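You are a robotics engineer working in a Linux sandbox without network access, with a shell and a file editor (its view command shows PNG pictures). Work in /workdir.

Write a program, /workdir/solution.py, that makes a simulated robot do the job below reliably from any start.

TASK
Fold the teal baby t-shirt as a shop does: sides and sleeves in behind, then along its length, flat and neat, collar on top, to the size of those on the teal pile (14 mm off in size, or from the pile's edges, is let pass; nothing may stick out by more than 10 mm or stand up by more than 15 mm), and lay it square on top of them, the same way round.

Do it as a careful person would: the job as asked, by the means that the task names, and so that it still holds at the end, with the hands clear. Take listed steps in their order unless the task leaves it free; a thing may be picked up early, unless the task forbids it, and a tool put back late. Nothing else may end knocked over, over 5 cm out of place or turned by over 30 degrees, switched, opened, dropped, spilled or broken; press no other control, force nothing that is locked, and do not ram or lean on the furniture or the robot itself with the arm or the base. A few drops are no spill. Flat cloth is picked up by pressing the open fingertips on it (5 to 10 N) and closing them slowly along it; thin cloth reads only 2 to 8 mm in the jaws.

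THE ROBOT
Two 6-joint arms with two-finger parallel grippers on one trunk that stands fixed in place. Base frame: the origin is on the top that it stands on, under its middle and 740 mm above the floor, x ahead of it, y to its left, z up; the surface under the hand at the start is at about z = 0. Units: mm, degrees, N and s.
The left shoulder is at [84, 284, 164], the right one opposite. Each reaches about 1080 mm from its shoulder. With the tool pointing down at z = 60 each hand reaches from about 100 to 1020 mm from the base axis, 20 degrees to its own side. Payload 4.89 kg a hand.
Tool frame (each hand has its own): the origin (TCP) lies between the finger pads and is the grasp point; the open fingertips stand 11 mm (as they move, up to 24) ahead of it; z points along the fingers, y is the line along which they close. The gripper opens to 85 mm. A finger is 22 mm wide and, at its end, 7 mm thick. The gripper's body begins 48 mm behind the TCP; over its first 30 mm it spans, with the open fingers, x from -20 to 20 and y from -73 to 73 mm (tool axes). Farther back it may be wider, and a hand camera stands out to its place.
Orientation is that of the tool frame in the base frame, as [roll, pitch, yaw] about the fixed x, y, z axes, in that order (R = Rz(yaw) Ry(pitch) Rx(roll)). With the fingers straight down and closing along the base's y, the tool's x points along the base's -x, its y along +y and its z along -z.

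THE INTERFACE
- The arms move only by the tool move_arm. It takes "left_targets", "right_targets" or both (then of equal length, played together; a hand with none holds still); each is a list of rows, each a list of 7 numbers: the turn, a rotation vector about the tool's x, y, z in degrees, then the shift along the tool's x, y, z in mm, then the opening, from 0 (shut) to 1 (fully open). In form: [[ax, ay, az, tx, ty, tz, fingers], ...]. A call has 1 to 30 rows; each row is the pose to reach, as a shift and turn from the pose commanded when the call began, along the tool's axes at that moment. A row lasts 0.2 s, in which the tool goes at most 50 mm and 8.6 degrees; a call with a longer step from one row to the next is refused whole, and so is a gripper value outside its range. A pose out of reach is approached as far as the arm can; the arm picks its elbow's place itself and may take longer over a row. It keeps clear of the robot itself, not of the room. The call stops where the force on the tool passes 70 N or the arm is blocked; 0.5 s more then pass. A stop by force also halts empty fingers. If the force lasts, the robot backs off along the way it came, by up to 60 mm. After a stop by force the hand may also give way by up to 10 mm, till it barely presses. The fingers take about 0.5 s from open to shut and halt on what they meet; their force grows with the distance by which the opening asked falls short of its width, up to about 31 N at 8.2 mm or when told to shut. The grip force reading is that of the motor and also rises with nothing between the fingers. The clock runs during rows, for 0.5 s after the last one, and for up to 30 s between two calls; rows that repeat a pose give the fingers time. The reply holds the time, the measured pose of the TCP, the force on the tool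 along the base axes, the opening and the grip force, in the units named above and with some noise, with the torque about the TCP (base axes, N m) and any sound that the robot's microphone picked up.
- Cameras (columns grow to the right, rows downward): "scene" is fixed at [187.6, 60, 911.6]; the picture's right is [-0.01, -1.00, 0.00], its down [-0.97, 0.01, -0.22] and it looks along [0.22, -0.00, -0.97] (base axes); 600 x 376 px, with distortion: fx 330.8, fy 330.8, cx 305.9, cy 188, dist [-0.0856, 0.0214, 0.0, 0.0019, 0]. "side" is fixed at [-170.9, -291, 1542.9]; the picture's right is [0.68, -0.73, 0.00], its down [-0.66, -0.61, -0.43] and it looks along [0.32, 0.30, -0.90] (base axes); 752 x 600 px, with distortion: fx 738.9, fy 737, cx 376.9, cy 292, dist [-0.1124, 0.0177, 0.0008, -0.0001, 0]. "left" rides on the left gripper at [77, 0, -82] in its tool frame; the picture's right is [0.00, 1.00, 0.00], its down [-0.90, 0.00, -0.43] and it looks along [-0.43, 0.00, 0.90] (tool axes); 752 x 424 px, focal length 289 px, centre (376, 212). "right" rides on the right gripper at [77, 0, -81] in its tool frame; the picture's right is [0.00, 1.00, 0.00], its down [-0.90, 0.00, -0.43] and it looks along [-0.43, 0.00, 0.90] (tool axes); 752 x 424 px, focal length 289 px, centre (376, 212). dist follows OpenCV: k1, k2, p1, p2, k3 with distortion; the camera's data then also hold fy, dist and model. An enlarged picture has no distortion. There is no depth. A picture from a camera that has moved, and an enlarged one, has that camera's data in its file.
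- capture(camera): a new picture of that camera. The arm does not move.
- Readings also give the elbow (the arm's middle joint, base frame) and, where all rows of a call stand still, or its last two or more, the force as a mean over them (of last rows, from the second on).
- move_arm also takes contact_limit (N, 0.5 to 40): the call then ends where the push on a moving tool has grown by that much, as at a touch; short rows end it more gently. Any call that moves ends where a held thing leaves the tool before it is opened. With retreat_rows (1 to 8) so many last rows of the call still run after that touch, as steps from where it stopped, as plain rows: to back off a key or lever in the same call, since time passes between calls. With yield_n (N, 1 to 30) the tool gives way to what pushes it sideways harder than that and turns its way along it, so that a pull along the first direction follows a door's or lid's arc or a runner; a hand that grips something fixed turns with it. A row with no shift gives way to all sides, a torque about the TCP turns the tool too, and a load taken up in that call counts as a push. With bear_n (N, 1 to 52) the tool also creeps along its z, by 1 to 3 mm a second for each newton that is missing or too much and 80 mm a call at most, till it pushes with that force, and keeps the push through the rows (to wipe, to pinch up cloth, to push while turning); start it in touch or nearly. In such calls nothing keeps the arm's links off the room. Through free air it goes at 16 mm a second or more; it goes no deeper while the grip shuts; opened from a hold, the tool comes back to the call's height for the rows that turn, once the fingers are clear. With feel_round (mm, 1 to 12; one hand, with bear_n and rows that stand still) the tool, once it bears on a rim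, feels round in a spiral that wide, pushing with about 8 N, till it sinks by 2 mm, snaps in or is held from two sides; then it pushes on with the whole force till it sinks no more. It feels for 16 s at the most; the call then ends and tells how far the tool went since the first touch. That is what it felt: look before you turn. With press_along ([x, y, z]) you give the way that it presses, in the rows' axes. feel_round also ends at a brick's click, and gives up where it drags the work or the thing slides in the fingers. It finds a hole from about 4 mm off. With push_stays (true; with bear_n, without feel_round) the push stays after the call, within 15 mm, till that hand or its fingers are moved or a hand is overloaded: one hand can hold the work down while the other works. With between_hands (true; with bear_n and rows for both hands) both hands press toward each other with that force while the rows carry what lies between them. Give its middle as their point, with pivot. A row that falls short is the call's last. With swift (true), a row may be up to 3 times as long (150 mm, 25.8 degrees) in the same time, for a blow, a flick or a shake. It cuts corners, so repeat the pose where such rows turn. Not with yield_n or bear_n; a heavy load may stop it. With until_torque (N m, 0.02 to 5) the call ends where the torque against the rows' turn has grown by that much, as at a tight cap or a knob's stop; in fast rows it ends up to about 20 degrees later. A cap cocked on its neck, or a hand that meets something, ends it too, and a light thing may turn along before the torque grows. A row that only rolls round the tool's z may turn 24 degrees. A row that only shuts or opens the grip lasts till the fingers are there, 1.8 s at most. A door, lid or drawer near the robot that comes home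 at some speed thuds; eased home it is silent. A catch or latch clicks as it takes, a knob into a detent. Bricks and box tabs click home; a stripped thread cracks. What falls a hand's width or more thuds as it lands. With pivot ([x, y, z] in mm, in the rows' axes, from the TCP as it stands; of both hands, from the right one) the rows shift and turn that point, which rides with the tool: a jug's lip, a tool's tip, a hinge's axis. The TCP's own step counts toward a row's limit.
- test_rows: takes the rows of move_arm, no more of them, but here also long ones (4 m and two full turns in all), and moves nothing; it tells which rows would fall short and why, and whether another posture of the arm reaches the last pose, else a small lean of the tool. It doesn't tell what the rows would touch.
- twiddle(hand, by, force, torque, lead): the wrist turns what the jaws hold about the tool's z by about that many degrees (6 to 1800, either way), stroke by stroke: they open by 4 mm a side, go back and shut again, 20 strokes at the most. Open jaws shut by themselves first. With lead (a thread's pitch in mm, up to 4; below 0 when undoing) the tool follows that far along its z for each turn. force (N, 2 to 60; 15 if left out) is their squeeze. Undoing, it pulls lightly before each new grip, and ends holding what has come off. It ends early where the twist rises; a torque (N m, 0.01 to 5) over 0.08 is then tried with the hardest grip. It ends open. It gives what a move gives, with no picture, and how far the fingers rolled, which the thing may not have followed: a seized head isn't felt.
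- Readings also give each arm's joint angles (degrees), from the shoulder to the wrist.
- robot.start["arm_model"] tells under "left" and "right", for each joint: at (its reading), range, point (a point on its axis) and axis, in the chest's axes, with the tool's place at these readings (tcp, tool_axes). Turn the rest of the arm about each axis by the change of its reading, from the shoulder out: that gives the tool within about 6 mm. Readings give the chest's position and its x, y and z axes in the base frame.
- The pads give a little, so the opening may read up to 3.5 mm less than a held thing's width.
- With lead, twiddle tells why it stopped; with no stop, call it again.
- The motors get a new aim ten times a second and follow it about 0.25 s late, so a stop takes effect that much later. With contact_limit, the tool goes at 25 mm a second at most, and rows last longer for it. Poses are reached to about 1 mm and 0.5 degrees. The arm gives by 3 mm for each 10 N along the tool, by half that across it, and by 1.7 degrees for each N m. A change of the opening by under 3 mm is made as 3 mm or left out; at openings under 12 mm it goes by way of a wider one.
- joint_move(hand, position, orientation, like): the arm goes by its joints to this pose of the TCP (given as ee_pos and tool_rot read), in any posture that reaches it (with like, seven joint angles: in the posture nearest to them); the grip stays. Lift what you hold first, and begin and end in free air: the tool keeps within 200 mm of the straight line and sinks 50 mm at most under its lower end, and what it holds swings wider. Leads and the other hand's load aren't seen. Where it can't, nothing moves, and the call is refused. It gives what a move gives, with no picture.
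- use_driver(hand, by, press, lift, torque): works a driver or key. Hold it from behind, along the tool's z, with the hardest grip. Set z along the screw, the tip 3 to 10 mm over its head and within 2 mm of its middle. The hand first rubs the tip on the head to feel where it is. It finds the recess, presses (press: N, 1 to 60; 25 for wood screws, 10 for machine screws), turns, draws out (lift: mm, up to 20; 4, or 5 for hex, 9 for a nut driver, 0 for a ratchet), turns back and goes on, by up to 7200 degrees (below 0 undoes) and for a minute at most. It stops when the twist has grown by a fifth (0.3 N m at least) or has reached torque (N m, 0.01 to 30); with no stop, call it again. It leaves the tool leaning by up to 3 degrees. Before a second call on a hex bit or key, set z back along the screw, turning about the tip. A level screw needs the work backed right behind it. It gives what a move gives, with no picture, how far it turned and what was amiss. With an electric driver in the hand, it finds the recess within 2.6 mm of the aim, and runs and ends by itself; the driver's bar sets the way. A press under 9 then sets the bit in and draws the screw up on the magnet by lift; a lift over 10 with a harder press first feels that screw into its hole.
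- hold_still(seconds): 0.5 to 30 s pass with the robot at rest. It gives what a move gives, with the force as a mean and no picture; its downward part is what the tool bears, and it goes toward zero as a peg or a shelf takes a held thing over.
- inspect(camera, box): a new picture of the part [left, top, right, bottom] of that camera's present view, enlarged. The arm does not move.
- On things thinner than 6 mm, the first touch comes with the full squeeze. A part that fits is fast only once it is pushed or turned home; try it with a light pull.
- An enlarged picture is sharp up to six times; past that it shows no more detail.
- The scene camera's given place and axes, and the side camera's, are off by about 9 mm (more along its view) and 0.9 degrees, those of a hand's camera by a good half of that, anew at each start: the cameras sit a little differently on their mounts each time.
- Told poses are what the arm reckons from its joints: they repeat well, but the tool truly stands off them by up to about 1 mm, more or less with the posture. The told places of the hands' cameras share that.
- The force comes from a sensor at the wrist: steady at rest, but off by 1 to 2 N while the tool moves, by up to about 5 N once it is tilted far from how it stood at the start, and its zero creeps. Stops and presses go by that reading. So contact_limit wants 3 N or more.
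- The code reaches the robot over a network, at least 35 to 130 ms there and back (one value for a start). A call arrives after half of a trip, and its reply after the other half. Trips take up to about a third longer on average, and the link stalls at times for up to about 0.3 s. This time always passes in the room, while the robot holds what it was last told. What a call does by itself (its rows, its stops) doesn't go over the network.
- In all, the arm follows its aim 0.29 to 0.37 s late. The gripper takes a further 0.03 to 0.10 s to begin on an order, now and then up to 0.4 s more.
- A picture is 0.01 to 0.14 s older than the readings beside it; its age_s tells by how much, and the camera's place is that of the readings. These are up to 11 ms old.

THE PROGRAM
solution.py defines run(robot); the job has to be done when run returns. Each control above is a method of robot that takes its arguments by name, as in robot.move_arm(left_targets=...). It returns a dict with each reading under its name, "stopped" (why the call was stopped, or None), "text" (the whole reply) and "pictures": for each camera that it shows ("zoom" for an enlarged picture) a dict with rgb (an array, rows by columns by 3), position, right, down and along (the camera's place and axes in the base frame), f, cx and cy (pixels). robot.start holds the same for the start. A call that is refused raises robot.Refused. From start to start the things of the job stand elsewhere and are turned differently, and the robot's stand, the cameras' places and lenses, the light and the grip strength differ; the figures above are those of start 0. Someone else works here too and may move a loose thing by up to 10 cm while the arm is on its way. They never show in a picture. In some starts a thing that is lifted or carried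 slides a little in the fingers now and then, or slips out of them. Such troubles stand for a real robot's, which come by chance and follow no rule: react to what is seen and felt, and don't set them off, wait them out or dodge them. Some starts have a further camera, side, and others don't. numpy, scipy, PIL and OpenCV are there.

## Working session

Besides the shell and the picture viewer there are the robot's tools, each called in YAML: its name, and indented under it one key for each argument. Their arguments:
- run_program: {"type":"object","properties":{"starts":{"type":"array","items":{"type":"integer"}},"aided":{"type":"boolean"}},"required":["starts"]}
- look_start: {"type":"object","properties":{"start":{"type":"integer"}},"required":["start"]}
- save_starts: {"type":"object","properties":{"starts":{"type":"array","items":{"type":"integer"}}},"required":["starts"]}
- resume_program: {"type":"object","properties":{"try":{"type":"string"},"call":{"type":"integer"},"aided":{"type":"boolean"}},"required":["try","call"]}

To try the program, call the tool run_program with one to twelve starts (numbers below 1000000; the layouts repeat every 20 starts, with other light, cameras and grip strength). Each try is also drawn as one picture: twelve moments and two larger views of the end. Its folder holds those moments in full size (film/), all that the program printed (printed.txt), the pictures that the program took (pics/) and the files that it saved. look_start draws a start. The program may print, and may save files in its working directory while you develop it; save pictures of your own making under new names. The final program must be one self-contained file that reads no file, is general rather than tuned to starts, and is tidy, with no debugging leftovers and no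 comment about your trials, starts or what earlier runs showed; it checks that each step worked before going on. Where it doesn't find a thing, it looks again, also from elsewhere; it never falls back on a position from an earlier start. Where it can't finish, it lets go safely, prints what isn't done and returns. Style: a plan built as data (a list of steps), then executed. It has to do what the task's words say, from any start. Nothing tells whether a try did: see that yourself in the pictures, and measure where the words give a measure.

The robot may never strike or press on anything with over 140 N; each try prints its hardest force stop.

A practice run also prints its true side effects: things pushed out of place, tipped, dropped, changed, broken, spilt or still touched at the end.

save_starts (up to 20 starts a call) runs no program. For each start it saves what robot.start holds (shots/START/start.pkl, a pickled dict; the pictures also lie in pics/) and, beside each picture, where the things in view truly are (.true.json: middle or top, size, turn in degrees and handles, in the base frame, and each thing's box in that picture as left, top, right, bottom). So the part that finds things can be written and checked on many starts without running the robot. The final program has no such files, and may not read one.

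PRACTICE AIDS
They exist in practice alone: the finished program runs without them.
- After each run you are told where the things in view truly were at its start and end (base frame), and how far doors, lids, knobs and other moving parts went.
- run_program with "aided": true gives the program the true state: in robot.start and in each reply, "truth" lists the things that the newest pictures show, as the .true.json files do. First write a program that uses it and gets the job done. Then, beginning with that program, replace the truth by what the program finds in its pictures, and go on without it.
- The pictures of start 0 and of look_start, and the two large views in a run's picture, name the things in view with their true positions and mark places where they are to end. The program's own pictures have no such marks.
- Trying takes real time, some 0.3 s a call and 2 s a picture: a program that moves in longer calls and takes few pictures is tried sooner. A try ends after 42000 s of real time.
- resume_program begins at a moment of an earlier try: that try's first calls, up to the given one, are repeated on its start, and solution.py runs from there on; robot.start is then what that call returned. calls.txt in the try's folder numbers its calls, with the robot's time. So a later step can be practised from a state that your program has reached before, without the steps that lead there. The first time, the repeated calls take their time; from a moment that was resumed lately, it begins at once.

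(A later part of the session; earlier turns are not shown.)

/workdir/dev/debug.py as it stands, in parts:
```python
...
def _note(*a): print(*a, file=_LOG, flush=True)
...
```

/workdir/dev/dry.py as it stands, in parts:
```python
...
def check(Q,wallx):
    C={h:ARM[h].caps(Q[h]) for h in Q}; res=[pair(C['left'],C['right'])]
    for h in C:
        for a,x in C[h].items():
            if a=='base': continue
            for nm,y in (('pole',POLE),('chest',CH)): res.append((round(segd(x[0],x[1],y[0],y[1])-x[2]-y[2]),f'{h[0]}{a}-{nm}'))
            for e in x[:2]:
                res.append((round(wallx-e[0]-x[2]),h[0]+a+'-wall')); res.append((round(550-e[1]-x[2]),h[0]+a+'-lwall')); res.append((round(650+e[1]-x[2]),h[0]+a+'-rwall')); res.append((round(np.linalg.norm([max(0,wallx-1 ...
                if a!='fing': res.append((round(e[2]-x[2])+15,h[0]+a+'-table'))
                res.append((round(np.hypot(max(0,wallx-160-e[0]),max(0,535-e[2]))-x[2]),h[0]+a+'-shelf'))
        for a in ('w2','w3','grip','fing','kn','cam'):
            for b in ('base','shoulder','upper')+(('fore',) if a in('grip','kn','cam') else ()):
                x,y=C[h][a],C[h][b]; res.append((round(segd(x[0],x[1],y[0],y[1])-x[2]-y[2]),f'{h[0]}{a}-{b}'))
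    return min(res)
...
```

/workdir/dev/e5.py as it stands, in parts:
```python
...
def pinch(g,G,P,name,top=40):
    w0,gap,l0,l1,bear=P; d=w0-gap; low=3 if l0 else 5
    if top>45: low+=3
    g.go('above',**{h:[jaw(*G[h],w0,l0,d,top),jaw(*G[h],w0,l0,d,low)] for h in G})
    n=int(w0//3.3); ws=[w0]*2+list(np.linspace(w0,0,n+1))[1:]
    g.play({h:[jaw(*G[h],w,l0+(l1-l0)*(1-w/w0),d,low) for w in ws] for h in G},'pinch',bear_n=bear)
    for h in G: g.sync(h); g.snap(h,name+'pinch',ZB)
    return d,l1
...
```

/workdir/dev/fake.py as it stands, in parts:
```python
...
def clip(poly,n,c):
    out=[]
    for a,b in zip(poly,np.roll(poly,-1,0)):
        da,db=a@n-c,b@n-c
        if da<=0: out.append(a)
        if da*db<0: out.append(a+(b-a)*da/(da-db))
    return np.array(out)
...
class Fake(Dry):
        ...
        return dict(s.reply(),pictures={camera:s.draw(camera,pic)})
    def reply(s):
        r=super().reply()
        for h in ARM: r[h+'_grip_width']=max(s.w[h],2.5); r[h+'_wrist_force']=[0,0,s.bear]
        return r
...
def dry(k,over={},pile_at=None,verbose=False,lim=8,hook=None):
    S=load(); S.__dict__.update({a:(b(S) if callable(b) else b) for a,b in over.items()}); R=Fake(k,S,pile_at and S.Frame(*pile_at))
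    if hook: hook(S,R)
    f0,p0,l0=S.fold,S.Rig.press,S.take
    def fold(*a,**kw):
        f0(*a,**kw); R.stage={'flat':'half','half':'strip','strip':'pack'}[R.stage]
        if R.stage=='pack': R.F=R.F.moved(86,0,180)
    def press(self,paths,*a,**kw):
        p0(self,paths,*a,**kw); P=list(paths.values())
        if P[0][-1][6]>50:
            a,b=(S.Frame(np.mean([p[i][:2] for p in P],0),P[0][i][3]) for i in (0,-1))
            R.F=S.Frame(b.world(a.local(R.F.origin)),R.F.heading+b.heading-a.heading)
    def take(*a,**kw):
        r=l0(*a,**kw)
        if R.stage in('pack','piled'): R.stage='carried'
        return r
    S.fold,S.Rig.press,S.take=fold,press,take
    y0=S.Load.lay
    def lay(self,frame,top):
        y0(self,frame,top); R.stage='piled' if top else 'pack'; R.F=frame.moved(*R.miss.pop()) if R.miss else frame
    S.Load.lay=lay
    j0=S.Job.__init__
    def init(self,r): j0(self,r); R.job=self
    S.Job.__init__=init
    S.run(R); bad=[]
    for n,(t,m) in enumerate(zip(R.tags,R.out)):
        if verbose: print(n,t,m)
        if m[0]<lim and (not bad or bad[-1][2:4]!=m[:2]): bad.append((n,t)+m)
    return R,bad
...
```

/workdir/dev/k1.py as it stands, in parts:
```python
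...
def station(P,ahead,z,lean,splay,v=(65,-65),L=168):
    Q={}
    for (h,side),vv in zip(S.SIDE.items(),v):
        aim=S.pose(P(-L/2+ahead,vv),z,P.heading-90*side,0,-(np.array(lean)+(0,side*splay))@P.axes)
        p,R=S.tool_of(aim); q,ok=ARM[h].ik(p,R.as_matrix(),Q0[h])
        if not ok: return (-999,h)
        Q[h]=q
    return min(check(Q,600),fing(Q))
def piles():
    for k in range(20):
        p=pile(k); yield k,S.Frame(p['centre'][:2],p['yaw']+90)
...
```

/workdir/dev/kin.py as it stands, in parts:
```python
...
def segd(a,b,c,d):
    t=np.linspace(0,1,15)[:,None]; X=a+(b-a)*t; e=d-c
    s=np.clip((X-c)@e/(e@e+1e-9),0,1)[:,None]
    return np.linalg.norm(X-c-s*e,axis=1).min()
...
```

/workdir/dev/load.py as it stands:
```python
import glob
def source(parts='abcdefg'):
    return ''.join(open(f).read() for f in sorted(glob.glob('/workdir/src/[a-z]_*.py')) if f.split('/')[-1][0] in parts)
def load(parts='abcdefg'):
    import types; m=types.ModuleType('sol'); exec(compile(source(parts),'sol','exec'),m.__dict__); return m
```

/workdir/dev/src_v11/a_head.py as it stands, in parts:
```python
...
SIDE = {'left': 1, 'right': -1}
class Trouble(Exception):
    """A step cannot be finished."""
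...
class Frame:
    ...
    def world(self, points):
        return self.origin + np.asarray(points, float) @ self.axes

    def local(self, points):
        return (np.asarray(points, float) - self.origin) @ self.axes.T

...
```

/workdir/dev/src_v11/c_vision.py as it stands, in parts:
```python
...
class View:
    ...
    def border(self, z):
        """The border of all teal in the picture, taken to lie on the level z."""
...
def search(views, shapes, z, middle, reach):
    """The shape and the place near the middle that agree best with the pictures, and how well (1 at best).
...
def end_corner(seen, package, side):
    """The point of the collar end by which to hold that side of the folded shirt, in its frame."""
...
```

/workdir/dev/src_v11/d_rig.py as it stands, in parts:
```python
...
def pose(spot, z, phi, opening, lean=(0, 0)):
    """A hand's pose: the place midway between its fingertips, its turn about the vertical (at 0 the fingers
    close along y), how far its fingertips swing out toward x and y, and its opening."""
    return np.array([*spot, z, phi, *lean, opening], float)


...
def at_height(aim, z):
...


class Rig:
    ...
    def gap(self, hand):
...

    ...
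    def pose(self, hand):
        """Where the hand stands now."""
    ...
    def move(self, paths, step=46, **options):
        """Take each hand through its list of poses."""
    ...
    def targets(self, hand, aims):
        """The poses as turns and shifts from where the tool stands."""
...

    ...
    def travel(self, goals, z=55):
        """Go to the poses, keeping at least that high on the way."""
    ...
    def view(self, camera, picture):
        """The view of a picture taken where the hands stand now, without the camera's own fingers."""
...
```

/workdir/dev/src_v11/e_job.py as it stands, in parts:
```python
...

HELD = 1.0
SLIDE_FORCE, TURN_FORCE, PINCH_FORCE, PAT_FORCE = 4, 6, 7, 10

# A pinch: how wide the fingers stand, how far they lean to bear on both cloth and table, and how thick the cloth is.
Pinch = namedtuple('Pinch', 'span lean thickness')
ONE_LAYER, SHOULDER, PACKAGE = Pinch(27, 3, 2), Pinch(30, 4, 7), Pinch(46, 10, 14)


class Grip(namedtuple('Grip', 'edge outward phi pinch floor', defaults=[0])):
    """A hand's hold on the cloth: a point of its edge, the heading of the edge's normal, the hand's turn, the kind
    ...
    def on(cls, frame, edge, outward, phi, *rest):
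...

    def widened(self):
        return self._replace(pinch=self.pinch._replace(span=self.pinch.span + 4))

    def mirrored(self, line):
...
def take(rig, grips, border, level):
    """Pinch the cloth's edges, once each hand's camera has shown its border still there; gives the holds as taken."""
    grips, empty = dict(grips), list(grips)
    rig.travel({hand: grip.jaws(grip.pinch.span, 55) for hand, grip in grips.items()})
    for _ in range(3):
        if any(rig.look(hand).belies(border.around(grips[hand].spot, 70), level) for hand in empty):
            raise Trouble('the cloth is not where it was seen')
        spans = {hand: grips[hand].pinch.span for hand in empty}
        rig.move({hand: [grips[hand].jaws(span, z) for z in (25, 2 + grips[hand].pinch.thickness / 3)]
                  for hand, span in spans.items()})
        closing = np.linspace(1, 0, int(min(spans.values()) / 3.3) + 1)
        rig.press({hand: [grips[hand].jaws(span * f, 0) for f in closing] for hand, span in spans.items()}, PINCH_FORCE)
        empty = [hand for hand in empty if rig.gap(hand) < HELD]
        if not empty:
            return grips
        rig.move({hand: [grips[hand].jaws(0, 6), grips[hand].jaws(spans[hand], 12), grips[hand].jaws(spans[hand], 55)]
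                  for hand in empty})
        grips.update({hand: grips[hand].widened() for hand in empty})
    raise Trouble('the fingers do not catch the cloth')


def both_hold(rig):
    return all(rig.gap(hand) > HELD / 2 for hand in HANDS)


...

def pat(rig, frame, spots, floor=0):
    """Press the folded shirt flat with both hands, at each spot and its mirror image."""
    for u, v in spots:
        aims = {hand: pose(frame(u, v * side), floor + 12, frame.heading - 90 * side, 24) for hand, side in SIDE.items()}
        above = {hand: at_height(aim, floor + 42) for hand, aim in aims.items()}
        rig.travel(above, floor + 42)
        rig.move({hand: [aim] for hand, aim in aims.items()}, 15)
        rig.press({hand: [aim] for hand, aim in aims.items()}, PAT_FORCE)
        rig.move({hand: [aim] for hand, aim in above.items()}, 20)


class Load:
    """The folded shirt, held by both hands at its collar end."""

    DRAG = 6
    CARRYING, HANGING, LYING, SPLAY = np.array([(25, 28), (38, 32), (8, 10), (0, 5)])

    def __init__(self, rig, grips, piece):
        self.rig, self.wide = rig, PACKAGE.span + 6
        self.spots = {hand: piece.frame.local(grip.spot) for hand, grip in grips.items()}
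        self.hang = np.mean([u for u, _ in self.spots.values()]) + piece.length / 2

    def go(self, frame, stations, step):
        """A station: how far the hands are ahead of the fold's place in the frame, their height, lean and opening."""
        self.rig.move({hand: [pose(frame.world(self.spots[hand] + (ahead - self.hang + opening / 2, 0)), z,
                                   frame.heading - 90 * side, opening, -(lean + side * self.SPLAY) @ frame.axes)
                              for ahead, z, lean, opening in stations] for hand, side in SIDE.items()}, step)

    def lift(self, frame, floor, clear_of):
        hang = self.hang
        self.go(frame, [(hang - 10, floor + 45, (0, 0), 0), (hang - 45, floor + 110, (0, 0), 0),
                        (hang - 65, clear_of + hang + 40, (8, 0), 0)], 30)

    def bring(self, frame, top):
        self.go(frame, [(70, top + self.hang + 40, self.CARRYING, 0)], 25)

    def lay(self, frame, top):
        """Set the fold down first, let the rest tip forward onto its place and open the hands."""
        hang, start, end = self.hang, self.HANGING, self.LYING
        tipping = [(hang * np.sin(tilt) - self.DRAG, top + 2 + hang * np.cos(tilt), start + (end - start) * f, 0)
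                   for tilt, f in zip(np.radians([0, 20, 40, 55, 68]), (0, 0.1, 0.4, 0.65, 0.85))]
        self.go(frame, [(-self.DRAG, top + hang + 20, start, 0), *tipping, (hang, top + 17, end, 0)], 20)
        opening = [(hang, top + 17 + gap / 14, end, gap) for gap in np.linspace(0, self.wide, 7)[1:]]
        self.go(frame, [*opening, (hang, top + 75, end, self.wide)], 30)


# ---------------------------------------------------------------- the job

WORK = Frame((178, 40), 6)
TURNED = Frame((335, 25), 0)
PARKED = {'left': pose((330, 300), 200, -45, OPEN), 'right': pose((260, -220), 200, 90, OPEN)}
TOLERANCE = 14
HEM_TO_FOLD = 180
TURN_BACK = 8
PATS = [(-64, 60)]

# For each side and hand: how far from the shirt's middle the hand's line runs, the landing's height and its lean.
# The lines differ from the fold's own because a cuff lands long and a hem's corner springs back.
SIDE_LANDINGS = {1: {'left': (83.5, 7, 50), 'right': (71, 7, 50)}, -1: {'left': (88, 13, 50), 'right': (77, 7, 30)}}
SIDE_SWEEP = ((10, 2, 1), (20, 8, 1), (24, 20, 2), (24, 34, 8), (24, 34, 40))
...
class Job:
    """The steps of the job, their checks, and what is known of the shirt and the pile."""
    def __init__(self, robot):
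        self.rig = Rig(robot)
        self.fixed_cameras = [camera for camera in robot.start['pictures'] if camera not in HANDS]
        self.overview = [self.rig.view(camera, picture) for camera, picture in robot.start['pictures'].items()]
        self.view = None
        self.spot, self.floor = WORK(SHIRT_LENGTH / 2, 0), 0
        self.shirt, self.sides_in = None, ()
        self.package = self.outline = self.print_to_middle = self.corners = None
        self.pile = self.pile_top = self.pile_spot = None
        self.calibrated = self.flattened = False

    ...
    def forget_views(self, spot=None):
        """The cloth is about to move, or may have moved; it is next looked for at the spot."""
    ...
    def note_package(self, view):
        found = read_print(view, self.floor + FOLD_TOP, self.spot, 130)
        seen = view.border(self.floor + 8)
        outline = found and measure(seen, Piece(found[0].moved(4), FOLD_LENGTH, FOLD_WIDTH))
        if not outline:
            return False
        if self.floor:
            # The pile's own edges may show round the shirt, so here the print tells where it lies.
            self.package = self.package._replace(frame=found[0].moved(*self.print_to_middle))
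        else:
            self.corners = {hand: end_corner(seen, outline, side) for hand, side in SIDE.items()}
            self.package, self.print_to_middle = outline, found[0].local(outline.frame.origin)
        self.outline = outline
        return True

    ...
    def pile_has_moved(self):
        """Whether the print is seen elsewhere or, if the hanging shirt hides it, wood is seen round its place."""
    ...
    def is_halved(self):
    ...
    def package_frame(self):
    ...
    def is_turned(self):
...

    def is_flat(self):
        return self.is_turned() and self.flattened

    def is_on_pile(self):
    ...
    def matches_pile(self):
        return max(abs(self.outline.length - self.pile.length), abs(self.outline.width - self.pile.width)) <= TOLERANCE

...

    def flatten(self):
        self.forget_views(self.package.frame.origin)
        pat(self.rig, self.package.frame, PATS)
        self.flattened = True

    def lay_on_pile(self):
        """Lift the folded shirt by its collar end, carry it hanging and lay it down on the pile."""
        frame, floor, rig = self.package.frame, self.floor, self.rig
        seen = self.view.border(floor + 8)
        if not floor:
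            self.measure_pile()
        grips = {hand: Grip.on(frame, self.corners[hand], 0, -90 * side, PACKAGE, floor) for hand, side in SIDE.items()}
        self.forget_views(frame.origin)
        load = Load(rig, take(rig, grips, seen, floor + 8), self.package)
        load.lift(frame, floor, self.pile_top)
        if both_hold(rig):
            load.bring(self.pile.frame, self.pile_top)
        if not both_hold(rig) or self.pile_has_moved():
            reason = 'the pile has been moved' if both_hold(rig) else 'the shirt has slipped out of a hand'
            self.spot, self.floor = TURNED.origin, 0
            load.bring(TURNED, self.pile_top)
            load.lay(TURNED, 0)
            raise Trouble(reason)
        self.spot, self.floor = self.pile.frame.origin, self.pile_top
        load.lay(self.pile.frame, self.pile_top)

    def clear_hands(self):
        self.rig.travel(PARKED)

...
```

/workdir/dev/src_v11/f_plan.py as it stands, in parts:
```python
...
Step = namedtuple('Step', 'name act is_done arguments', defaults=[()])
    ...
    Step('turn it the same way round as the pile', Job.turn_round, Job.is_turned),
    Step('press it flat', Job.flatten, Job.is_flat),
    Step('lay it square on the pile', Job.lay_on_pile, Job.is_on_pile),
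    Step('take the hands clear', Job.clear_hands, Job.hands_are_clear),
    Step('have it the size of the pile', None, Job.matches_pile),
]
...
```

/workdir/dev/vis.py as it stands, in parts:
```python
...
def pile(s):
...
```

```bash
cd /workdir/src; python - <<'E'
import re
s=open('e_job.py').read()
def rep(a,b):
    global s
    assert s.count(a)==1,(s.count(a),a); s=s.replace(a,b)
rep('''HELD = 1.0
SLIDE_FORCE''','''SLIDE_FORCE''')
rep('''# A pinch: how wide the fingers stand, how far they lean to bear on both cloth and table, and how thick the cloth is.
Pinch = namedtuple('Pinch', 'span lean thickness')
ONE_LAYER, SHOULDER, PACKAGE = Pinch(27, 3, 2), Pinch(30, 4, 7), Pinch(46, 10, 14)
''','''# A pinch: how wide the fingers stand, how far they lean to bear on both cloth and table, how thick the cloth lies,
# and the least that the jaws read with all its layers in them.
Pinch = namedtuple('Pinch', 'span lean thickness catch')
ONE_LAYER, SHOULDER, PACKAGE = Pinch(27, 3, 2, 1), Pinch(30, 4, 7, 1), Pinch(46, 10, 14, 4.3)
''')
rep('''    def widened(self):
        return self._replace(pinch=self.pinch._replace(span=self.pinch.span + 4))
''','''    def spanning(self, span):
        return self._replace(pinch=self.pinch._replace(span=span))
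''')
rep("int(min(spans.values()) / 3.3)","int(max(spans.values()) / 3.3)")
rep("if rig.gap(hand) < HELD]","if rig.gap(hand) < grips[hand].pinch.catch]")
rep("grips[hand].widened() for","grips[hand].spanning(1.17 * spans[hand]) for")
rep("rig.gap(hand) > HELD / 2 for","rig.gap(hand) > 0.5 for")
a=s.index('class Load:'); b=s.index('# ---------------------------------------------------------------- the job')
s=s[:a]+'''class Load:
    """The folded shirt, held by both hands at its collar end."""

    DRAG, LET_GO = 6, 40
    # The hands lean away from the right arm's foot, which the pile stands close to, and a little from each other.
    CARRYING, HANGING, LYING, SPLAY = np.array([(18, 33), (22, 38), (8, 10), (0, 5)])

    def __init__(self, rig, grips, piece):
        self.rig, self.wide = rig, max(grip.pinch.span for grip in grips.values()) + 4
        self.spots = {hand: piece.frame.local(grip.spot) for hand, grip in grips.items()}
        self.hang = np.mean([u for u, _ in self.spots.values()]) + piece.length / 2
        self.last = self.hang - (self.LET_GO - 10) ** 2 / 180

    def go(self, frame, stations, step):
        """A station: how far the hands are ahead of the fold's place in the frame, their height, lean and opening."""
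        self.rig.move({hand: [pose(frame.world(self.spots[hand] + (ahead - self.hang + opening / 2, 0)), z,
                                   frame.heading - 90 * side, opening, -(lean + side * self.SPLAY) @ frame.axes)
                              for ahead, z, lean, opening in stations] for hand, side in SIDE.items()}, step)

    def check(self):
        if not both_hold(self.rig):
            raise Trouble('the shirt has slipped out of a hand')

    def lift(self, frame, floor, clear_of):
        hang = self.hang
        self.go(frame, [(hang - 10, floor + 45, (0, 0), 0), (hang - 45, floor + 110, (0, 0), 0),
                        (hang - 65, clear_of + hang + 40, (8, 0), 0)], 30)

    def bring(self, frame, top):
        self.go(frame, [(70, top + self.hang + 40, self.CARRYING, 0)], 25)

    def lower(self, frame, top):
        """Set the fold down first and let the rest tip forward onto its place."""
        hang, start, end = self.hang, self.HANGING, self.LYING
        tipping = [(hang * np.sin(tilt) - self.DRAG, top + 2 + hang * np.cos(tilt), start + (end - start) * f, 0)
                   for tilt, f in zip(np.radians([0, 20, 40, 55]), (0, 0.1, 0.4, 0.65))]
        self.go(frame, [(-self.DRAG, top + hang + 20, start, 0), *tipping, (self.last, top + self.LET_GO, end, 0)], 20)

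    def release(self, frame, top):
        """Open the hands while the gathered end is still free to spring out flat."""
        opening = [(self.last, top + self.LET_GO + gap / 14, self.LYING, gap) for gap in np.linspace(0, self.wide, 7)]
        self.go(frame, [*opening[1:], (self.last, top + 80, self.LYING, self.wide)], 30)


'''+s[b:]
rep('''HEM_TO_FOLD = 180
TURN_BACK = 8
PATS = [(-64, 60)]
''','''HEM_TO_FOLD = 179
TURN_BACK = 12
PRINT_TO_HOLD = 50
FOLD_END, COLLAR_END = (-64, 60), (52, 62)
''')
rep("{1: {'left': (83.5, 7, 50), 'right': (71, 7, 50)}, -1: {'left': (88, 13, 50), 'right': (77, 7, 30)}}",
    "{1: {'left': (81, 7, 50), 'right': (68, 7, 50)}, -1: {'left': (83, 13, 50), 'right': (72, 7, 30)}}")
a=s.index('def pat('); b=s.index('class Load:')
s=s[:a]+'''def pat(rig, frame, spot, floor):
    """Press the folded shirt flat with both hands, at the spot and its mirror image."""
    aims = {hand: pose(frame.world(np.multiply(spot, (1, side))), floor + 14, frame.heading - 90 * side, 24)
            for hand, side in SIDE.items()}
    rig.travel({hand: at_height(aim, floor + 45) for hand, aim in aims.items()}, floor + 45)
    rig.move({hand: [aim] for hand, aim in aims.items()}, 15)
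    rig.press({hand: [aim] for hand, aim in aims.items()}, PAT_FORCE)
    rig.move({hand: [at_height(aim, floor + 45)] for hand, aim in aims.items()}, 20)


'''+s[b:]
rep("self.calibrated = self.flattened = False","self.calibrated, self.pressed = False, set()")
rep("seen = view.border(self.floor + 8)\n","seen = view.border(self.floor + PACKAGE.thickness)\n")
rep("self.corners = {hand: end_corner(seen, outline, side) for hand, side in SIDE.items()}",
    "self.corners = {hand: end_corner(view.border(8), outline, side) for hand, side in SIDE.items()}")
rep('''    def is_flat(self):
        return self.is_turned() and self.flattened
''','''    def is_pressed(self, spot):
        return self.is_halved() and spot in self.pressed
''')
rep('''    def flatten(self):
        self.forget_views(self.package.frame.origin)
        pat(self.rig, self.package.frame, PATS)
        self.flattened = True
''','''    def flatten(self, spot):
        frame = self.package_frame()
        self.forget_views(frame.origin)
        pat(self.rig, frame, spot, self.floor)
        self.pressed.add(spot)
''')
a=s.index('        grips = {hand: Grip.on(frame, self.corners'); b=s.index('    def clear_hands')
s=s[:a]+'''        # The inner fingers have to stand on the top layer, however far the hem reaches beyond the shoulders.
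        inner = PRINT_TO_HOLD - self.print_to_middle[0]
        grips = {hand: Grip.on(frame, corner, 0, -90 * SIDE[hand], PACKAGE, floor)
                 .spanning(np.clip(corner[0] - inner, 40, 60)) for hand, corner in self.corners.items()}
        self.forget_views(frame.origin)
        load = Load(rig, take(rig, grips, seen, floor + 8), self.package)
        try:
            load.lift(frame, floor, self.pile_top)
            load.check()
            load.bring(self.pile.frame, self.pile_top)
            load.check()
            if self.pile_has_moved():
                raise Trouble('the pile has been moved')
            load.lower(self.pile.frame, self.pile_top)
        except Trouble:
            self.spot, self.floor = TURNED.origin, 0
            load.bring(TURNED, self.pile_top)
            load.lower(TURNED, 0)
            load.release(TURNED, 0)
            raise
        self.spot, self.floor = self.pile.frame.origin, self.pile_top
        load.release(self.pile.frame, self.pile_top)

'''+s[b:]
open('e_job.py','w').write(s)
s=open('f_plan.py').read()
rep("""    Step('press it flat', Job.flatten, Job.is_flat),
    Step('lay it square on the pile', Job.lay_on_pile, Job.is_on_pile),
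""","""    Step('press its fold flat', Job.flatten, Job.is_pressed, (FOLD_END,)),
    Step('lay it square on the pile', Job.lay_on_pile, Job.is_on_pile),
    Step('press its collar end flat', Job.flatten, Job.is_pressed, (COLLAR_END,)),
""")
open('f_plan.py','w').write(s)
E
cd ../dev; python - <<'E'
s=open('fake.py').read()
s=s.replace("""    y0=S.Load.lay
    def lay(self,frame,top):""","""    y0=S.Load.release
    def lay(self,frame,top):""").replace("S.Load.lay=lay","S.Load.release=lay").replace("max(s.w[h],2.5)","max(s.w[h],6)")
s=s.replace("    def reply(s):","    def test_rows(s,**kw): return s.reply()\n    def reply(s):")
open('fake.py','w').write(s)
s=open('dry.py').read()
s=s.replace("res.append((round(segd(x[0],x[1],y[0],y[1])-x[2]-y[2]),f'{h[0]}{a}-{b}'))","res.append((round(segd(x[0],x[1],y[0],y[1])-x[2]-y[2])-(22 if a=='fing' else 0),f'{h[0]}{a}-{b}'))")
open('dry.py','w').write(s)
E
export OMP_NUM_THREADS=1; (python fake.py 0 1 2 3 4 5 6 7 8 9 > /tmp/a.txt 2>&1 & python fake.py 10 11 12 13 14 15 16 17 18 19 > /tmp/b.txt 2>&1; wait); cat /tmp/a.txt /tmp/b.txt | cut -c1-420
```

```text
The shirt lies folded on the pile.
0 650.0 140 [(16, 'fold/fold_side', 6, 'Lcam-Rcam', '13/14')]
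The shirt lies folded on the pile.
1 650.0 142 [(0, 'travel/place_shirt', -11, 'rw2-shelf', '1/16'), (16, 'fold/fold_side', 6, 'Lcam-Rcam', '13/14'), (54, 'travel/pat/flatten', 3, 'Lw2-Rw1', '15/16'), (55, 'pat/flatten', 2, 'Lw3-Rw2', '1/3')]
The shirt lies folded on the pile.
2 650.0 141 [(0, 'travel/place_shirt', -9, 'rw2-shelf', '1/15'), (16, 'fold/fold_side', 6, 'Lcam-Rcam', '13/14')]
The shirt lies folded on the pile.
3 750.0 142 [(0, 'travel/place_shirt', 4, 'rw3-shelf', '1/15'), (16, 'fold/fold_side', 6, 'Lcam-Rcam', '13/14')]
The shirt lies folded on the pile.
4 600.0 141 [(0, 'travel/place_shirt', 0, 'lw1-lwall', '1/14'), (16, 'fold/fold_side', 6, 'Lcam-Rcam', '13/14')]
The shirt lies folded on the pile.
5 650.0 140 [(16, 'fold/fold_side', 6, 'Lcam-Rcam', '13/14')]
The shirt lies folded on the pile.
6 650.0 140 [(0, 'travel/place_shirt', 3, 'lw3-shelf', '1/14'), (16, 'fold/fold_side', 6, 'Lcam-Rcam', '13/14')]
The shirt lies folded on the pile.
7 750.0 141 [(0, 'travel/place_shirt', 1, 'rw3-shelf', '1/16'), (16, 'fold/fold_side', 6, 'Lcam-Rcam', '13/14')]
The shirt lies folded on the pile.
8 650.0 140 [(0, 'travel/place_shirt', 3, 'lw1-lwall', '1/15'), (16, 'fold/fold_side', 6, 'Lcam-Rcam', '13/14')]
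The shirt lies folded on the pile.
9 650.0 138 [(0, 'travel/place_shirt', -10, 'rw3-shelf', '1/14'), (16, 'fold/fold_side', 6, 'Lcam-Rcam', '13/14')]
The shirt lies folded on the pile.
10 650.0 141 [(0, 'travel/place_shirt', 1, 'rw3-shelf', '1/15'), (16, 'fold/fold_side', 6, 'Lcam-Rcam', '13/14')]
The shirt lies folded on the pile.
11 650.0 138 [(0, 'travel/place_shirt', -5, 'lw2-shelf', '1/15'), (16, 'fold/fold_side', 6, 'Lcam-Rcam', '13/14')]
The shirt lies folded on the pile.
12 750.0 141 [(0, 'travel/place_shirt', 3, 'rw2-shelf', '1/14'), (16, 'fold/fold_side', 6, 'Lcam-Rcam', '13/14')]
The shirt lies folded on the pile.
13 700.0 138 [(16, 'fold/fold_side', 6, 'Lcam-Rcam', '13/14')]
The shirt lies folded on the pile.
14 700.0 141 [(16, 'fold/fold_side', 6, 'Lcam-Rcam', '13/14')]
The shirt lies folded on the pile.
15 750.0 141 [(0, 'travel/place_shirt', -9, 'lw3-shelf', '1/14'), (16, 'fold/fold_side', 6, 'Lcam-Rcam', '13/14')]
The shirt lies folded on the pile.
16 700.0 137 [(16, 'fold/fold_side', 6, 'Lcam-Rcam', '13/14')]
The shirt lies folded on the pile.
17 650.0 139 [(16, 'fold/fold_side', 6, 'Lcam-Rcam', '13/14')]
The shirt lies folded on the pile.
18 650.0 139 [(0, 'travel/place_shirt', -10, 'lw3-shelf', '1/16'), (16, 'fold/fold_side', 6, 'Lcam-Rcam', '13/14')]
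The shirt lies folded on the pile.
19 650.0 138 [(0, 'travel/place_shirt', -11, 'lw3-shelf', '1/16'), (16, 'fold/fold_side', 6, 'Lcam-Rcam', '13/14')]
```

```bash
cd /workdir/dev; export OMP_NUM_THREADS=1; python - <<'E'
from k1 import *
for l,sp in (((0,0),0),((0,0),4),((4,0),4),((0,4),4),((4,4),4),((4,4),0),((6,6),3)):
    r=sorted((station(P,84+52,z,l,sp,v=(62,-62)),k) for k,P in piles() for z in (54,))
    print(l,sp,r[:4])
E
```

```text
(0, 0) 0 [((2, 'Lw3-Rw2'), 1), ((5, 'rfing-parcel'), 2), ((14, 'Lw3-Rw2'), 17), ((20, 'Lw2-Rw2'), 6)]
(0, 0) 4 [((4, 'rfing-parcel'), 2), ((21, 'Lkn-Rshoulder'), 5), ((22, 'rkn-shoulder'), 11), ((25, 'Lw2-Rw1'), 1)]
(4, 0) 4 [((4, 'rfing-parcel'), 2), ((26, 'rkn-shoulder'), 11), ((30, 'Lw2-Rw1'), 1), ((34, 'Lkn-Rshoulder'), 5)]
(0, 4) 4 [((5, 'rfing-parcel'), 2), ((29, 'Lw2-Rw1'), 1), ((31, 'Lkn-Rshoulder'), 5), ((35, 'Lkn-Rshoulder'), 6)]
(4, 4) 4 [((4, 'rfing-parcel'), 2), ((33, 'Lw3-Rw1'), 1), ((33, 'lw1-wall'), 3), ((36, 'lw1-wall'), 14)]
(4, 4) 0 [((5, 'rfing-parcel'), 2), ((10, 'Lw2-Rw2'), 1), ((19, 'Lw2-Rw2'), 17), ((26, 'Lw2-Rw2'), 6)]
(6, 6) 3 [((4, 'rfing-parcel'), 2), ((25, 'lw1-wall'), 3), ((28, 'lw1-wall'), 14), ((31, 'Lw3-Rw1'), 1)]
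```

```bash
cd /workdir/src; python - <<'E'
s=open('e_job.py').read()
def rep(a,b):
    global s
    assert s.count(a)==1,(s.count(a),a); s=s.replace(a,b)
rep('''SLIDE_FORCE, TURN_FORCE, PINCH_FORCE, PAT_FORCE = 4, 6, 7, 10
''','''SLIDE_FORCE, TURN_FORCE, PINCH_FORCE, PAT_FORCE = 4, 6, 7, 10
# Hands that work side by side lean away from each other.
SPLAY = np.array([0, 5])
''')
rep('''    aims = {hand: pose(frame.world(np.multiply(spot, (1, side))), floor + 14, frame.heading - 90 * side, 24)
            for hand, side in SIDE.items()}''','''    aims = {hand: pose(frame.world(np.multiply(spot, (1, side))), floor + 14, frame.heading - 90 * side, 24,
                       -side * SPLAY @ frame.axes) for hand, side in SIDE.items()}''')
rep('''    # The hands lean away from the right arm's foot, which the pile stands close to, and a little from each other.
    CARRYING, HANGING, LYING, SPLAY = np.array([(18, 33), (22, 38), (8, 10), (0, 5)])''','''    # The hands lean away from the right arm's foot, which the pile stands close to.
    CARRYING, HANGING, LYING = np.array([(18, 33), (22, 38), (8, 10)])''')
rep("side * self.SPLAY","side * SPLAY")
rep('''        return max(abs(self.outline.length - self.pile.length), abs(self.outline.width - self.pile.width)) <= TOLERANCE''',
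'''        return self.is_on_pile() and np.allclose(self.outline[1:], self.pile[1:], atol=TOLERANCE)''')
open('e_job.py','w').write(s)
s=open('f_plan.py').read()
rep("'have it the size of the pile'","'have it match the pile in place and size'")
open('f_plan.py','w').write(s)
E
cd ../dev; cat > v12.py <<'E'
def _start():
    import os, re
    m = re.search(r'start(\d+)$', os.getcwd()); return int(m.group(1)) if m else 0
def _vary(robot):
    Load.LET_GO = (28, 40, 54)[_start() // 20 % 3]; _note('variant', Load.LET_GO)
_lower = Load.lower
def _lower2(self, frame, top):
    rig = self.rig
    for lean, back in (((22, 38), 0), ((22, 38), 15), ((0, 0), 0)):
        aims = {hand: [pose(frame.world(self.spots[hand] + (-self.DRAG - back - self.hang, 0)), top + self.hang + dz, frame.heading - 90 * side, 0,
                            -(np.array(lean) + side * SPLAY) @ frame.axes) for dz in (20, 0)] for hand, side in SIDE.items()}
        try:
            rep = rig.robot.test_rows(**{h + '_targets': rig.targets(h, a) for h, a in aims.items()})
            _note('test', lean, back, {k: v for k, v in rep.items() if k not in rig.state or k in ('stopped',)})
        except Exception as e: _note('test failed', repr(e))
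    _lower(self, frame, top)
Load.lower = _lower2
E
python build.py v12.py; export OMP_NUM_THREADS=1; python fk2.py 1 11 | cut -c1-300
```

```text
1144 lines
The shirt lies folded on the pile.
1 650.0 142 [(0, 'call/travel/place_shirt', -11, 'rw2-shelf', '1/16'), (16, 'call/fold/wrapped', 6, 'Lcam-Rcam', '13/14')]
The shirt lies folded on the pile.
11 650.0 138 [(0, 'call/travel/place_shirt', -5, 'lw2-shelf', '1/15'), (16, 'call/fold/wrapped', 6, 'Lcam-Rcam', '13/14')]
```

run_program:
  starts: [42,62,82,46,66,86,51,71,91,56,76,96]
  aided: true

```text
start 42: the program ran to its end; ended at 163 s after 91 calls; force stops 0; side effects: none; picture: runs/012_start42/film.png
truly, at the start (base frame, mm): teal baby t-shirt middle [366.0, 76.0, 2.0], its own corners (two of the hem, then the upper outer ends) [[162.0, -21.0, 2.0], [214.0, 243.0, 5.0], [493.0, 265.0, 3.0], [413.0, -146.0, 3.0]], the middle of its top edge [524.0, 46.0, 2.0], 100% lying open; ribbon spool middle [563.0, 332.0, 573.0], turned -80.0 degrees; parcel tape middle [567.0, 460.0, 24.0], turned -86.0 degrees; ribbon spool middle [564.0, 213.0, 573.0], turned -100.0 degrees; ribbon spool middle [561.0, 86.0, 573.0], turned -83.0 degrees; folded teal baby t-shirt middle [374.0, -366.0, 30.0], turned -79.0 degrees; folded teal baby t-shirt middle [371.0, -358.0, 10.0], turned -82.0 degrees
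truly, at the end (base frame, mm): teal baby t-shirt middle [368.0, -370.0, 51.0], its own corners (two of the hem, then the upper outer ends) [[455.0, -327.0, 51.0], [460.0, -389.0, 51.0], [348.0, -328.0, 55.0], [401.0, -394.0, 49.0]], the middle of its top edge [441.0, -351.0, 46.0], 29% lying open; folded teal baby t-shirt middle [374.0, -366.0, 30.0], turned -79.0 degrees; folded teal baby t-shirt middle [371.0, -358.0, 10.0], turned -82.0 degrees; parcel middle [562.0, -490.0, 50.0], turned -86.0 degrees; parcel tape middle [567.0, 460.0, 24.0], turned -86.0 degrees; ribbon spool middle [563.0, 332.0, 573.0], turned -80.0 degrees; ribbon spool middle [564.0, 213.0, 573.0], turned -100.0 degrees
The shirt lies folded on the pile.

start 62: the program ran to its end; ended at 168 s after 92 calls; force stops 0; side effects: none; picture: runs/012_start62/film.png
truly, at the start (base frame, mm): teal baby t-shirt middle [366.0, 76.0, 2.0], its own corners (two of the hem, then the upper outer ends) [[162.0, -21.0, 2.0], [214.0, 243.0, 5.0], [493.0, 265.0, 3.0], [413.0, -146.0, 3.0]], the middle of its top edge [524.0, 46.0, 2.0], 100% lying open; parcel tape middle [567.0, 460.0, 24.0], turned -86.0 degrees; folded teal baby t-shirt middle [374.0, -366.0, 30.0], turned -79.0 degrees; folded teal baby t-shirt middle [371.0, -358.0, 10.0], turned -82.0 degrees; parcel middle [562.0, -490.0, 50.0], turned -86.0 degrees
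truly, at the end (base frame, mm): teal baby t-shirt middle [370.0, -372.0, 51.0], its own corners (two of the hem, then the upper outer ends) [[453.0, -323.0, 51.0], [452.0, -385.0, 50.0], [352.0, -343.0, 54.0], [402.0, -388.0, 50.0]], the middle of its top edge [440.0, -345.0, 46.0], 30% lying open; folded teal baby t-shirt middle [374.0, -366.0, 30.0], turned -79.0 degrees; folded teal baby t-shirt middle [371.0, -358.0, 10.0], turned -82.0 degrees; parcel middle [562.0, -490.0, 50.0], turned -86.0 degrees; parcel tape middle [567.0, 460.0, 24.0], turned -86.0 degrees
The shirt lies folded on the pile.

start 82: the program ran to its end; ended at 166 s after 91 calls; force stops 0; side effects: none; picture: runs/012_start82/film.png
truly, at the start (base frame, mm): teal baby t-shirt middle [366.0, 76.0, 2.0], its own corners (two of the hem, then the upper outer ends) [[162.0, -21.0, 2.0], [214.0, 243.0, 5.0], [493.0, 265.0, 3.0], [413.0, -146.0, 3.0]], the middle of its top edge [524.0, 46.0, 2.0], 100% lying open; ribbon spool middle [564.0, 213.0, 573.0], turned -100.0 degrees; folded teal baby t-shirt middle [374.0, -366.0, 30.0], turned -79.0 degrees; ribbon spool middle [563.0, 332.0, 573.0], turned -80.0 degrees; folded teal baby t-shirt middle [371.0, -358.0, 10.0], turned -82.0 degrees; twine ball middle [551.0, -121.0, 597.0], turned -95.0 degrees; parcel tape middle [567.0, 460.0, 24.0], turned -86.0 degrees; ribbon spool middle [561.0, 86.0, 573.0], turned -83.0 degrees; twine ball middle [548.0, -213.0, 597.0], turned -92.0 degrees; twine ball middle [548.0, -24.0, 597.0], turned -87.0 degrees; parcel middle [562.0, -490.0, 50.0], turned -86.0 degrees
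truly, at the end (base frame, mm): teal baby t-shirt middle [369.0, -369.0, 51.0], its own corners (two of the hem, then the upper outer ends) [[455.0, -324.0, 50.0], [459.0, -380.0, 53.0], [361.0, -321.0, 55.0], [394.0, -390.0, 47.0]], the middle of its top edge [442.0, -353.0, 46.0], 29% lying open; folded teal baby t-shirt middle [374.0, -366.0, 30.0], turned -79.0 degrees; folded teal baby t-shirt middle [371.0, -358.0, 10.0], turned -82.0 degrees; parcel middle [562.0, -490.0, 50.0], turned -86.0 degrees; parcel tape middle [567.0, 460.0, 24.0], turned -86.0 degrees; ribbon spool middle [563.0, 332.0, 573.0], turned -80.0 degrees; ribbon spool middle [564.0, 213.0, 573.0], turned -100.0 degrees
The shirt lies folded on the pile.

start 46: the program ran to its end; ended at 199 s after 114 calls; force stops 0; side effects: none; picture: runs/012_start46/film.png
truly, at the start (base frame, mm): teal baby t-shirt middle [342.0, 63.0, 2.0], its own corners (two of the hem, then the upper outer ends) [[164.0, -78.0, 2.0], [155.0, 191.0, 5.0], [422.0, 275.0, 3.0], [436.0, -143.0, 3.0]], the middle of its top edge [502.0, 68.0, 2.0], 100% lying open; parcel tape middle [567.0, 460.0, 24.0], turned -86.0 degrees; folded teal baby t-shirt middle [265.0, -357.0, 30.0], turned -87.0 degrees; folded teal baby t-shirt middle [262.0, -354.0, 10.0], turned -90.0 degrees; parcel middle [562.0, -490.0, 50.0], turned -86.0 degrees
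truly, at the end (base frame, mm): teal baby t-shirt middle [310.0, 9.0, 19.0], its own corners (two of the hem, then the upper outer ends) [[322.0, -83.0, 3.0], [376.0, -8.0, 6.0], [287.0, 26.0, 25.0], [286.0, 142.0, 6.0]], the middle of its top edge [397.0, 10.0, 2.0], 33% lying open; folded teal baby t-shirt middle [265.0, -357.0, 30.0], turned -87.0 degrees; folded teal baby t-shirt middle [262.0, -354.0, 10.0], turned -90.0 degrees
Stopped: the shirt is not to be made out. Not done: lay it square on the pile; press its collar end flat; take the hands clear; have it match the pile in place and size.

start 66: the program ran to its end; ended at 167 s after 91 calls; force stops 0; side effects: none; picture: runs/012_start66/film.png
truly, at the start (base frame, mm): teal baby t-shirt middle [342.0, 63.0, 2.0], its own corners (two of the hem, then the upper outer ends) [[164.0, -78.0, 2.0], [155.0, 191.0, 5.0], [422.0, 275.0, 3.0], [436.0, -143.0, 3.0]], the middle of its top edge [502.0, 68.0, 2.0], 100% lying open; twine ball middle [548.0, -24.0, 597.0], turned -87.0 degrees; ribbon spool middle [561.0, 86.0, 573.0], turned -83.0 degrees; twine ball middle [550.0, -122.0, 597.0], turned -95.0 degrees; parcel tape middle [567.0, 460.0, 24.0], turned -86.0 degrees; ribbon spool middle [564.0, 213.0, 573.0], turned -100.0 degrees; ribbon spool middle [563.0, 332.0, 573.0], turned -80.0 degrees; twine ball middle [548.0, -214.0, 597.0], turned -92.0 degrees; folded teal baby t-shirt middle [265.0, -357.0, 30.0], turned -87.0 degrees; folded teal baby t-shirt middle [262.0, -354.0, 10.0], turned -90.0 degrees
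truly, at the end (base frame, mm): teal baby t-shirt middle [260.0, -362.0, 52.0], its own corners (two of the hem, then the upper outer ends) [[353.0, -327.0, 50.0], [342.0, -385.0, 49.0], [254.0, -325.0, 61.0], [257.0, -362.0, 53.0]], the middle of its top edge [332.0, -348.0, 46.0], 29% lying open; folded teal baby t-shirt middle [265.0, -357.0, 30.0], turned -87.0 degrees; folded teal baby t-shirt middle [262.0, -354.0, 10.0], turned -90.0 degrees; parcel tape middle [567.0, 460.0, 24.0], turned -86.0 degrees; parcel middle [562.0, -490.0, 50.0], turned -86.0 degrees; ribbon spool middle [563.0, 332.0, 573.0], turned -80.0 degrees; ribbon spool middle [564.0, 213.0, 573.0], turned -100.0 degrees
The shirt lies folded on the pile.

start 86: the program ran to its end; ended at 169 s after 91 calls; force stops 0; side effects: none; picture: runs/012_start86/film.png
truly, at the start (base frame, mm): teal baby t-shirt middle [342.0, 63.0, 2.0], its own corners (two of the hem, then the upper outer ends) [[164.0, -78.0, 2.0], [155.0, 191.0, 5.0], [422.0, 275.0, 3.0], [436.0, -143.0, 3.0]], the middle of its top edge [502.0, 68.0, 2.0], 100% lying open; twine ball middle [548.0, -214.0, 597.0], turned -92.0 degrees; folded teal baby t-shirt middle [265.0, -357.0, 30.0], turned -87.0 degrees; parcel tape middle [567.0, 460.0, 24.0], turned -86.0 degrees; folded teal baby t-shirt middle [262.0, -354.0, 10.0], turned -90.0 degrees
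truly, at the end (base frame, mm): teal baby t-shirt middle [263.0, -361.0, 53.0], its own corners (two of the hem, then the upper outer ends) [[360.0, -331.0, 47.0], [322.0, -374.0, 53.0], [231.0, -343.0, 65.0], [245.0, -331.0, 49.0]], the middle of its top edge [331.0, -337.0, 57.0], 29% lying open; folded teal baby t-shirt middle [265.0, -357.0, 30.0], turned -87.0 degrees; folded teal baby t-shirt middle [262.0, -354.0, 10.0], turned -90.0 degrees; parcel middle [562.0, -490.0, 50.0], turned -86.0 degrees
The shirt lies folded on the pile.

start 51: the program ran to its end; ended at 204 s after 111 calls; force stops 2, the hardest at 108 N; side effects: none; picture: runs/012_start51/film.png
truly, at the start (base frame, mm): teal baby t-shirt middle [372.0, 94.0, 2.0], its own corners (two of the hem, then the upper outer ends) [[167.0, -3.0, 2.0], [219.0, 261.0, 5.0], [498.0, 282.0, 3.0], [417.0, -128.0, 3.0]], the middle of its top edge [529.0, 63.0, 2.0], 100% lying open; parcel tape middle [567.0, 460.0, 24.0], turned -86.0 degrees; folded teal baby t-shirt middle [189.0, -210.0, 30.0], turned -101.0 degrees; folded teal baby t-shirt middle [185.0, -214.0, 10.0], turned -103.0 degrees
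truly, at the end (base frame, mm): teal baby t-shirt middle [179.0, -221.0, 51.0], its own corners (two of the hem, then the upper outer ends) [[278.0, -214.0, 51.0], [254.0, -280.0, 51.0], [185.0, -189.0, 54.0], [198.0, -231.0, 46.0]], the middle of its top edge [256.0, -238.0, 47.0], 29% lying open; folded teal baby t-shirt middle [189.0, -211.0, 30.0], turned -101.0 degrees; folded teal baby t-shirt middle [185.0, -214.0, 10.0], turned -103.0 degrees; parcel tape middle [567.0, 460.0, 24.0], turned -86.0 degrees
The hands did not come clear: stopped in row 5 (right hand): the arm was blocked (arm near the robot's body); the commanded pose is now the measured one
The hands did not come clear: stopped in row 5 (right hand): the arm was blocked (arm near the robot's body); the commanded pose is now the measured one
The hands did not come clear: the left hand cannot reach its place
Stopped: the right hand cannot reach its place. Not done: press its collar end flat; take the hands clear; have it match the pile in place and size.

start 71: the program ran to its end; ended at 207 s after 118 calls; force stops 3, the hardest at 103 N; side effects: none; picture: runs/012_start71/film.png
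truly, at the start (base frame, mm): teal baby t-shirt middle [372.0, 94.0, 2.0], its own corners (two of the hem, then the upper outer ends) [[167.0, -3.0, 2.0], [219.0, 261.0, 5.0], [498.0, 282.0, 3.0], [417.0, -128.0, 3.0]], the middle of its top edge [529.0, 63.0, 2.0], 100% lying open; folded teal baby t-shirt middle [189.0, -210.0, 30.0], turned -101.0 degrees; folded teal baby t-shirt middle [185.0, -214.0, 10.0], turned -103.0 degrees; parcel tape middle [567.0, 460.0, 24.0], turned -86.0 degrees; twine ball middle [548.0, -24.0, 597.0], turned -87.0 degrees; twine ball middle [550.0, -122.0, 597.0], turned -95.0 degrees; twine ball middle [548.0, -214.0, 597.0], turned -92.0 degrees
truly, at the end (base frame, mm): teal baby t-shirt middle [181.0, -218.0, 51.0], its own corners (two of the hem, then the upper outer ends) [[277.0, -204.0, 50.0], [258.0, -263.0, 50.0], [180.0, -172.0, 54.0], [195.0, -248.0, 48.0]], the middle of its top edge [262.0, -228.0, 47.0], 28% lying open; folded teal baby t-shirt middle [189.0, -211.0, 30.0], turned -101.0 degrees; folded teal baby t-shirt middle [185.0, -214.0, 10.0], turned -103.0 degrees; parcel tape middle [567.0, 460.0, 24.0], turned -86.0 degrees
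The hands did not come clear: the left hand cannot reach its place
The hands did not come clear: stopped in row 5 (right hand): the arm was blocked (arm near the robot's body); the commanded pose is now the measured one
The hands did not come clear: stopped in row 5 (right hand): the arm was blocked (arm near the robot's body); the commanded pose is now the measured one
Stopped: stopped in row 2 (right hand): the force on the tool passed its limit at 86 N (the readings are from after the stop); the commanded pose is now the measured one. Not done: press its collar end flat; take the hands clear; have it match the pile in place and size.

start 91: the program ran to its end; ended at 172 s after 95 calls; force stops 0; side effects: none; picture: runs/012_start91/film.png
truly, at the start (base frame, mm): teal baby t-shirt middle [372.0, 94.0, 2.0], its own corners (two of the hem, then the upper outer ends) [[167.0, -3.0, 2.0], [219.0, 261.0, 5.0], [498.0, 282.0, 3.0], [417.0, -128.0, 3.0]], the middle of its top edge [529.0, 63.0, 2.0], 100% lying open; parcel tape middle [567.0, 460.0, 24.0], turned -86.0 degrees; folded teal baby t-shirt middle [189.0, -210.0, 30.0], turned -101.0 degrees; folded teal baby t-shirt middle [185.0, -214.0, 10.0], turned -103.0 degrees; twine ball middle [548.0, -24.0, 597.0], turned -87.0 degrees; twine ball middle [550.0, -122.0, 597.0], turned -95.0 degrees; ribbon spool middle [561.0, 86.0, 573.0], turned -83.0 degrees; twine ball middle [548.0, -214.0, 597.0], turned -92.0 degrees
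truly, at the end (base frame, mm): teal baby t-shirt middle [183.0, -214.0, 51.0], its own corners (two of the hem, then the upper outer ends) [[281.0, -200.0, 50.0], [266.0, -262.0, 50.0], [194.0, -171.0, 55.0], [190.0, -242.0, 48.0]], the middle of its top edge [258.0, -218.0, 46.0], 29% lying open; folded teal baby t-shirt middle [189.0, -210.0, 30.0], turned -101.0 degrees; folded teal baby t-shirt middle [185.0, -214.0, 10.0], turned -103.0 degrees; parcel tape middle [567.0, 460.0, 24.0], turned -86.0 degrees
The shirt lies folded on the pile.

start 56: the program ran to its end; ended at 165 s after 92 calls; force stops 0; side effects: none; picture: runs/012_start56/film.png
truly, at the start (base frame, mm): teal baby t-shirt middle [345.0, 62.0, 2.0], its own corners (two of the hem, then the upper outer ends) [[145.0, -45.0, 2.0], [184.0, 222.0, 5.0], [462.0, 257.0, 3.0], [401.0, -157.0, 3.0]], the middle of its top edge [504.0, 39.0, 2.0], 100% lying open; parcel tape middle [617.0, 460.0, 24.0], turned -86.0 degrees; folded teal baby t-shirt middle [288.0, -249.0, 30.0], turned -67.0 degrees; folded teal baby t-shirt middle [284.0, -242.0, 10.0], turned -70.0 degrees
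truly, at the end (base frame, mm): teal baby t-shirt middle [283.0, -253.0, 51.0], its own corners (two of the hem, then the upper outer ends) [[362.0, -188.0, 51.0], [380.0, -245.0, 50.0], [264.0, -206.0, 54.0], [317.0, -272.0, 48.0]], the middle of its top edge [348.0, -222.0, 47.0], 30% lying open; folded teal baby t-shirt middle [288.0, -249.0, 30.0], turned -67.0 degrees; folded teal baby t-shirt middle [284.0, -242.0, 10.0], turned -70.0 degrees; parcel tape middle [617.0, 460.0, 24.0], turned -86.0 degrees
The shirt lies folded on the pile.

start 76: the program ran to its end; ended at 172 s after 90 calls; force stops 0; side effects: none; picture: runs/012_start76/film.png
truly, at the start (base frame, mm): teal baby t-shirt middle [345.0, 62.0, 2.0], its own corners (two of the hem, then the upper outer ends) [[145.0, -45.0, 2.0], [184.0, 222.0, 5.0], [462.0, 257.0, 3.0], [401.0, -157.0, 3.0]], the middle of its top edge [504.0, 39.0, 2.0], 100% lying open; parcel tape middle [617.0, 460.0, 24.0], turned -86.0 degrees; folded teal baby t-shirt middle [288.0, -249.0, 30.0], turned -67.0 degrees; ribbon spool middle [614.0, 213.0, 573.0], turned -100.0 degrees; folded teal baby t-shirt middle [284.0, -242.0, 10.0], turned -70.0 degrees
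truly, at the end (base frame, mm): teal baby t-shirt middle [277.0, -251.0, 51.0], its own corners (two of the hem, then the upper outer ends) [[353.0, -186.0, 52.0], [373.0, -246.0, 51.0], [258.0, -204.0, 54.0], [294.0, -270.0, 51.0]], the middle of its top edge [344.0, -221.0, 46.0], 29% lying open; folded teal baby t-shirt middle [288.0, -249.0, 30.0], turned -67.0 degrees; folded teal baby t-shirt middle [284.0, -242.0, 10.0], turned -70.0 degrees; parcel tape middle [617.0, 460.0, 24.0], turned -86.0 degrees
The shirt lies folded on the pile.

start 96: the program ran to its end; ended at 168 s after 91 calls; force stops 0; side effects: none; picture: runs/012_start96/film.png
truly, at the start (base frame, mm): teal baby t-shirt middle [345.0, 62.0, 2.0], its own corners (two of the hem, then the upper outer ends) [[145.0, -45.0, 2.0], [184.0, 222.0, 5.0], [462.0, 257.0, 3.0], [401.0, -157.0, 3.0]], the middle of its top edge [504.0, 39.0, 2.0], 100% lying open; parcel tape middle [617.0, 460.0, 24.0], turned -86.0 degrees; folded teal baby t-shirt middle [288.0, -249.0, 30.0], turned -67.0 degrees; folded teal baby t-shirt middle [284.0, -242.0, 10.0], turned -70.0 degrees
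truly, at the end (base frame, mm): teal baby t-shirt middle [291.0, -252.0, 52.0], its own corners (two of the hem, then the upper outer ends) [[366.0, -191.0, 49.0], [380.0, -244.0, 52.0], [265.0, -217.0, 56.0], [324.0, -271.0, 54.0]], the middle of its top edge [356.0, -221.0, 47.0], 28% lying open; folded teal baby t-shirt middle [288.0, -249.0, 30.0], turned -67.0 degrees; folded teal baby t-shirt middle [284.0, -242.0, 10.0], turned -70.0 degrees; parcel tape middle [617.0, 460.0, 24.0], turned -86.0 degrees
The shirt lies folded on the pile.
```

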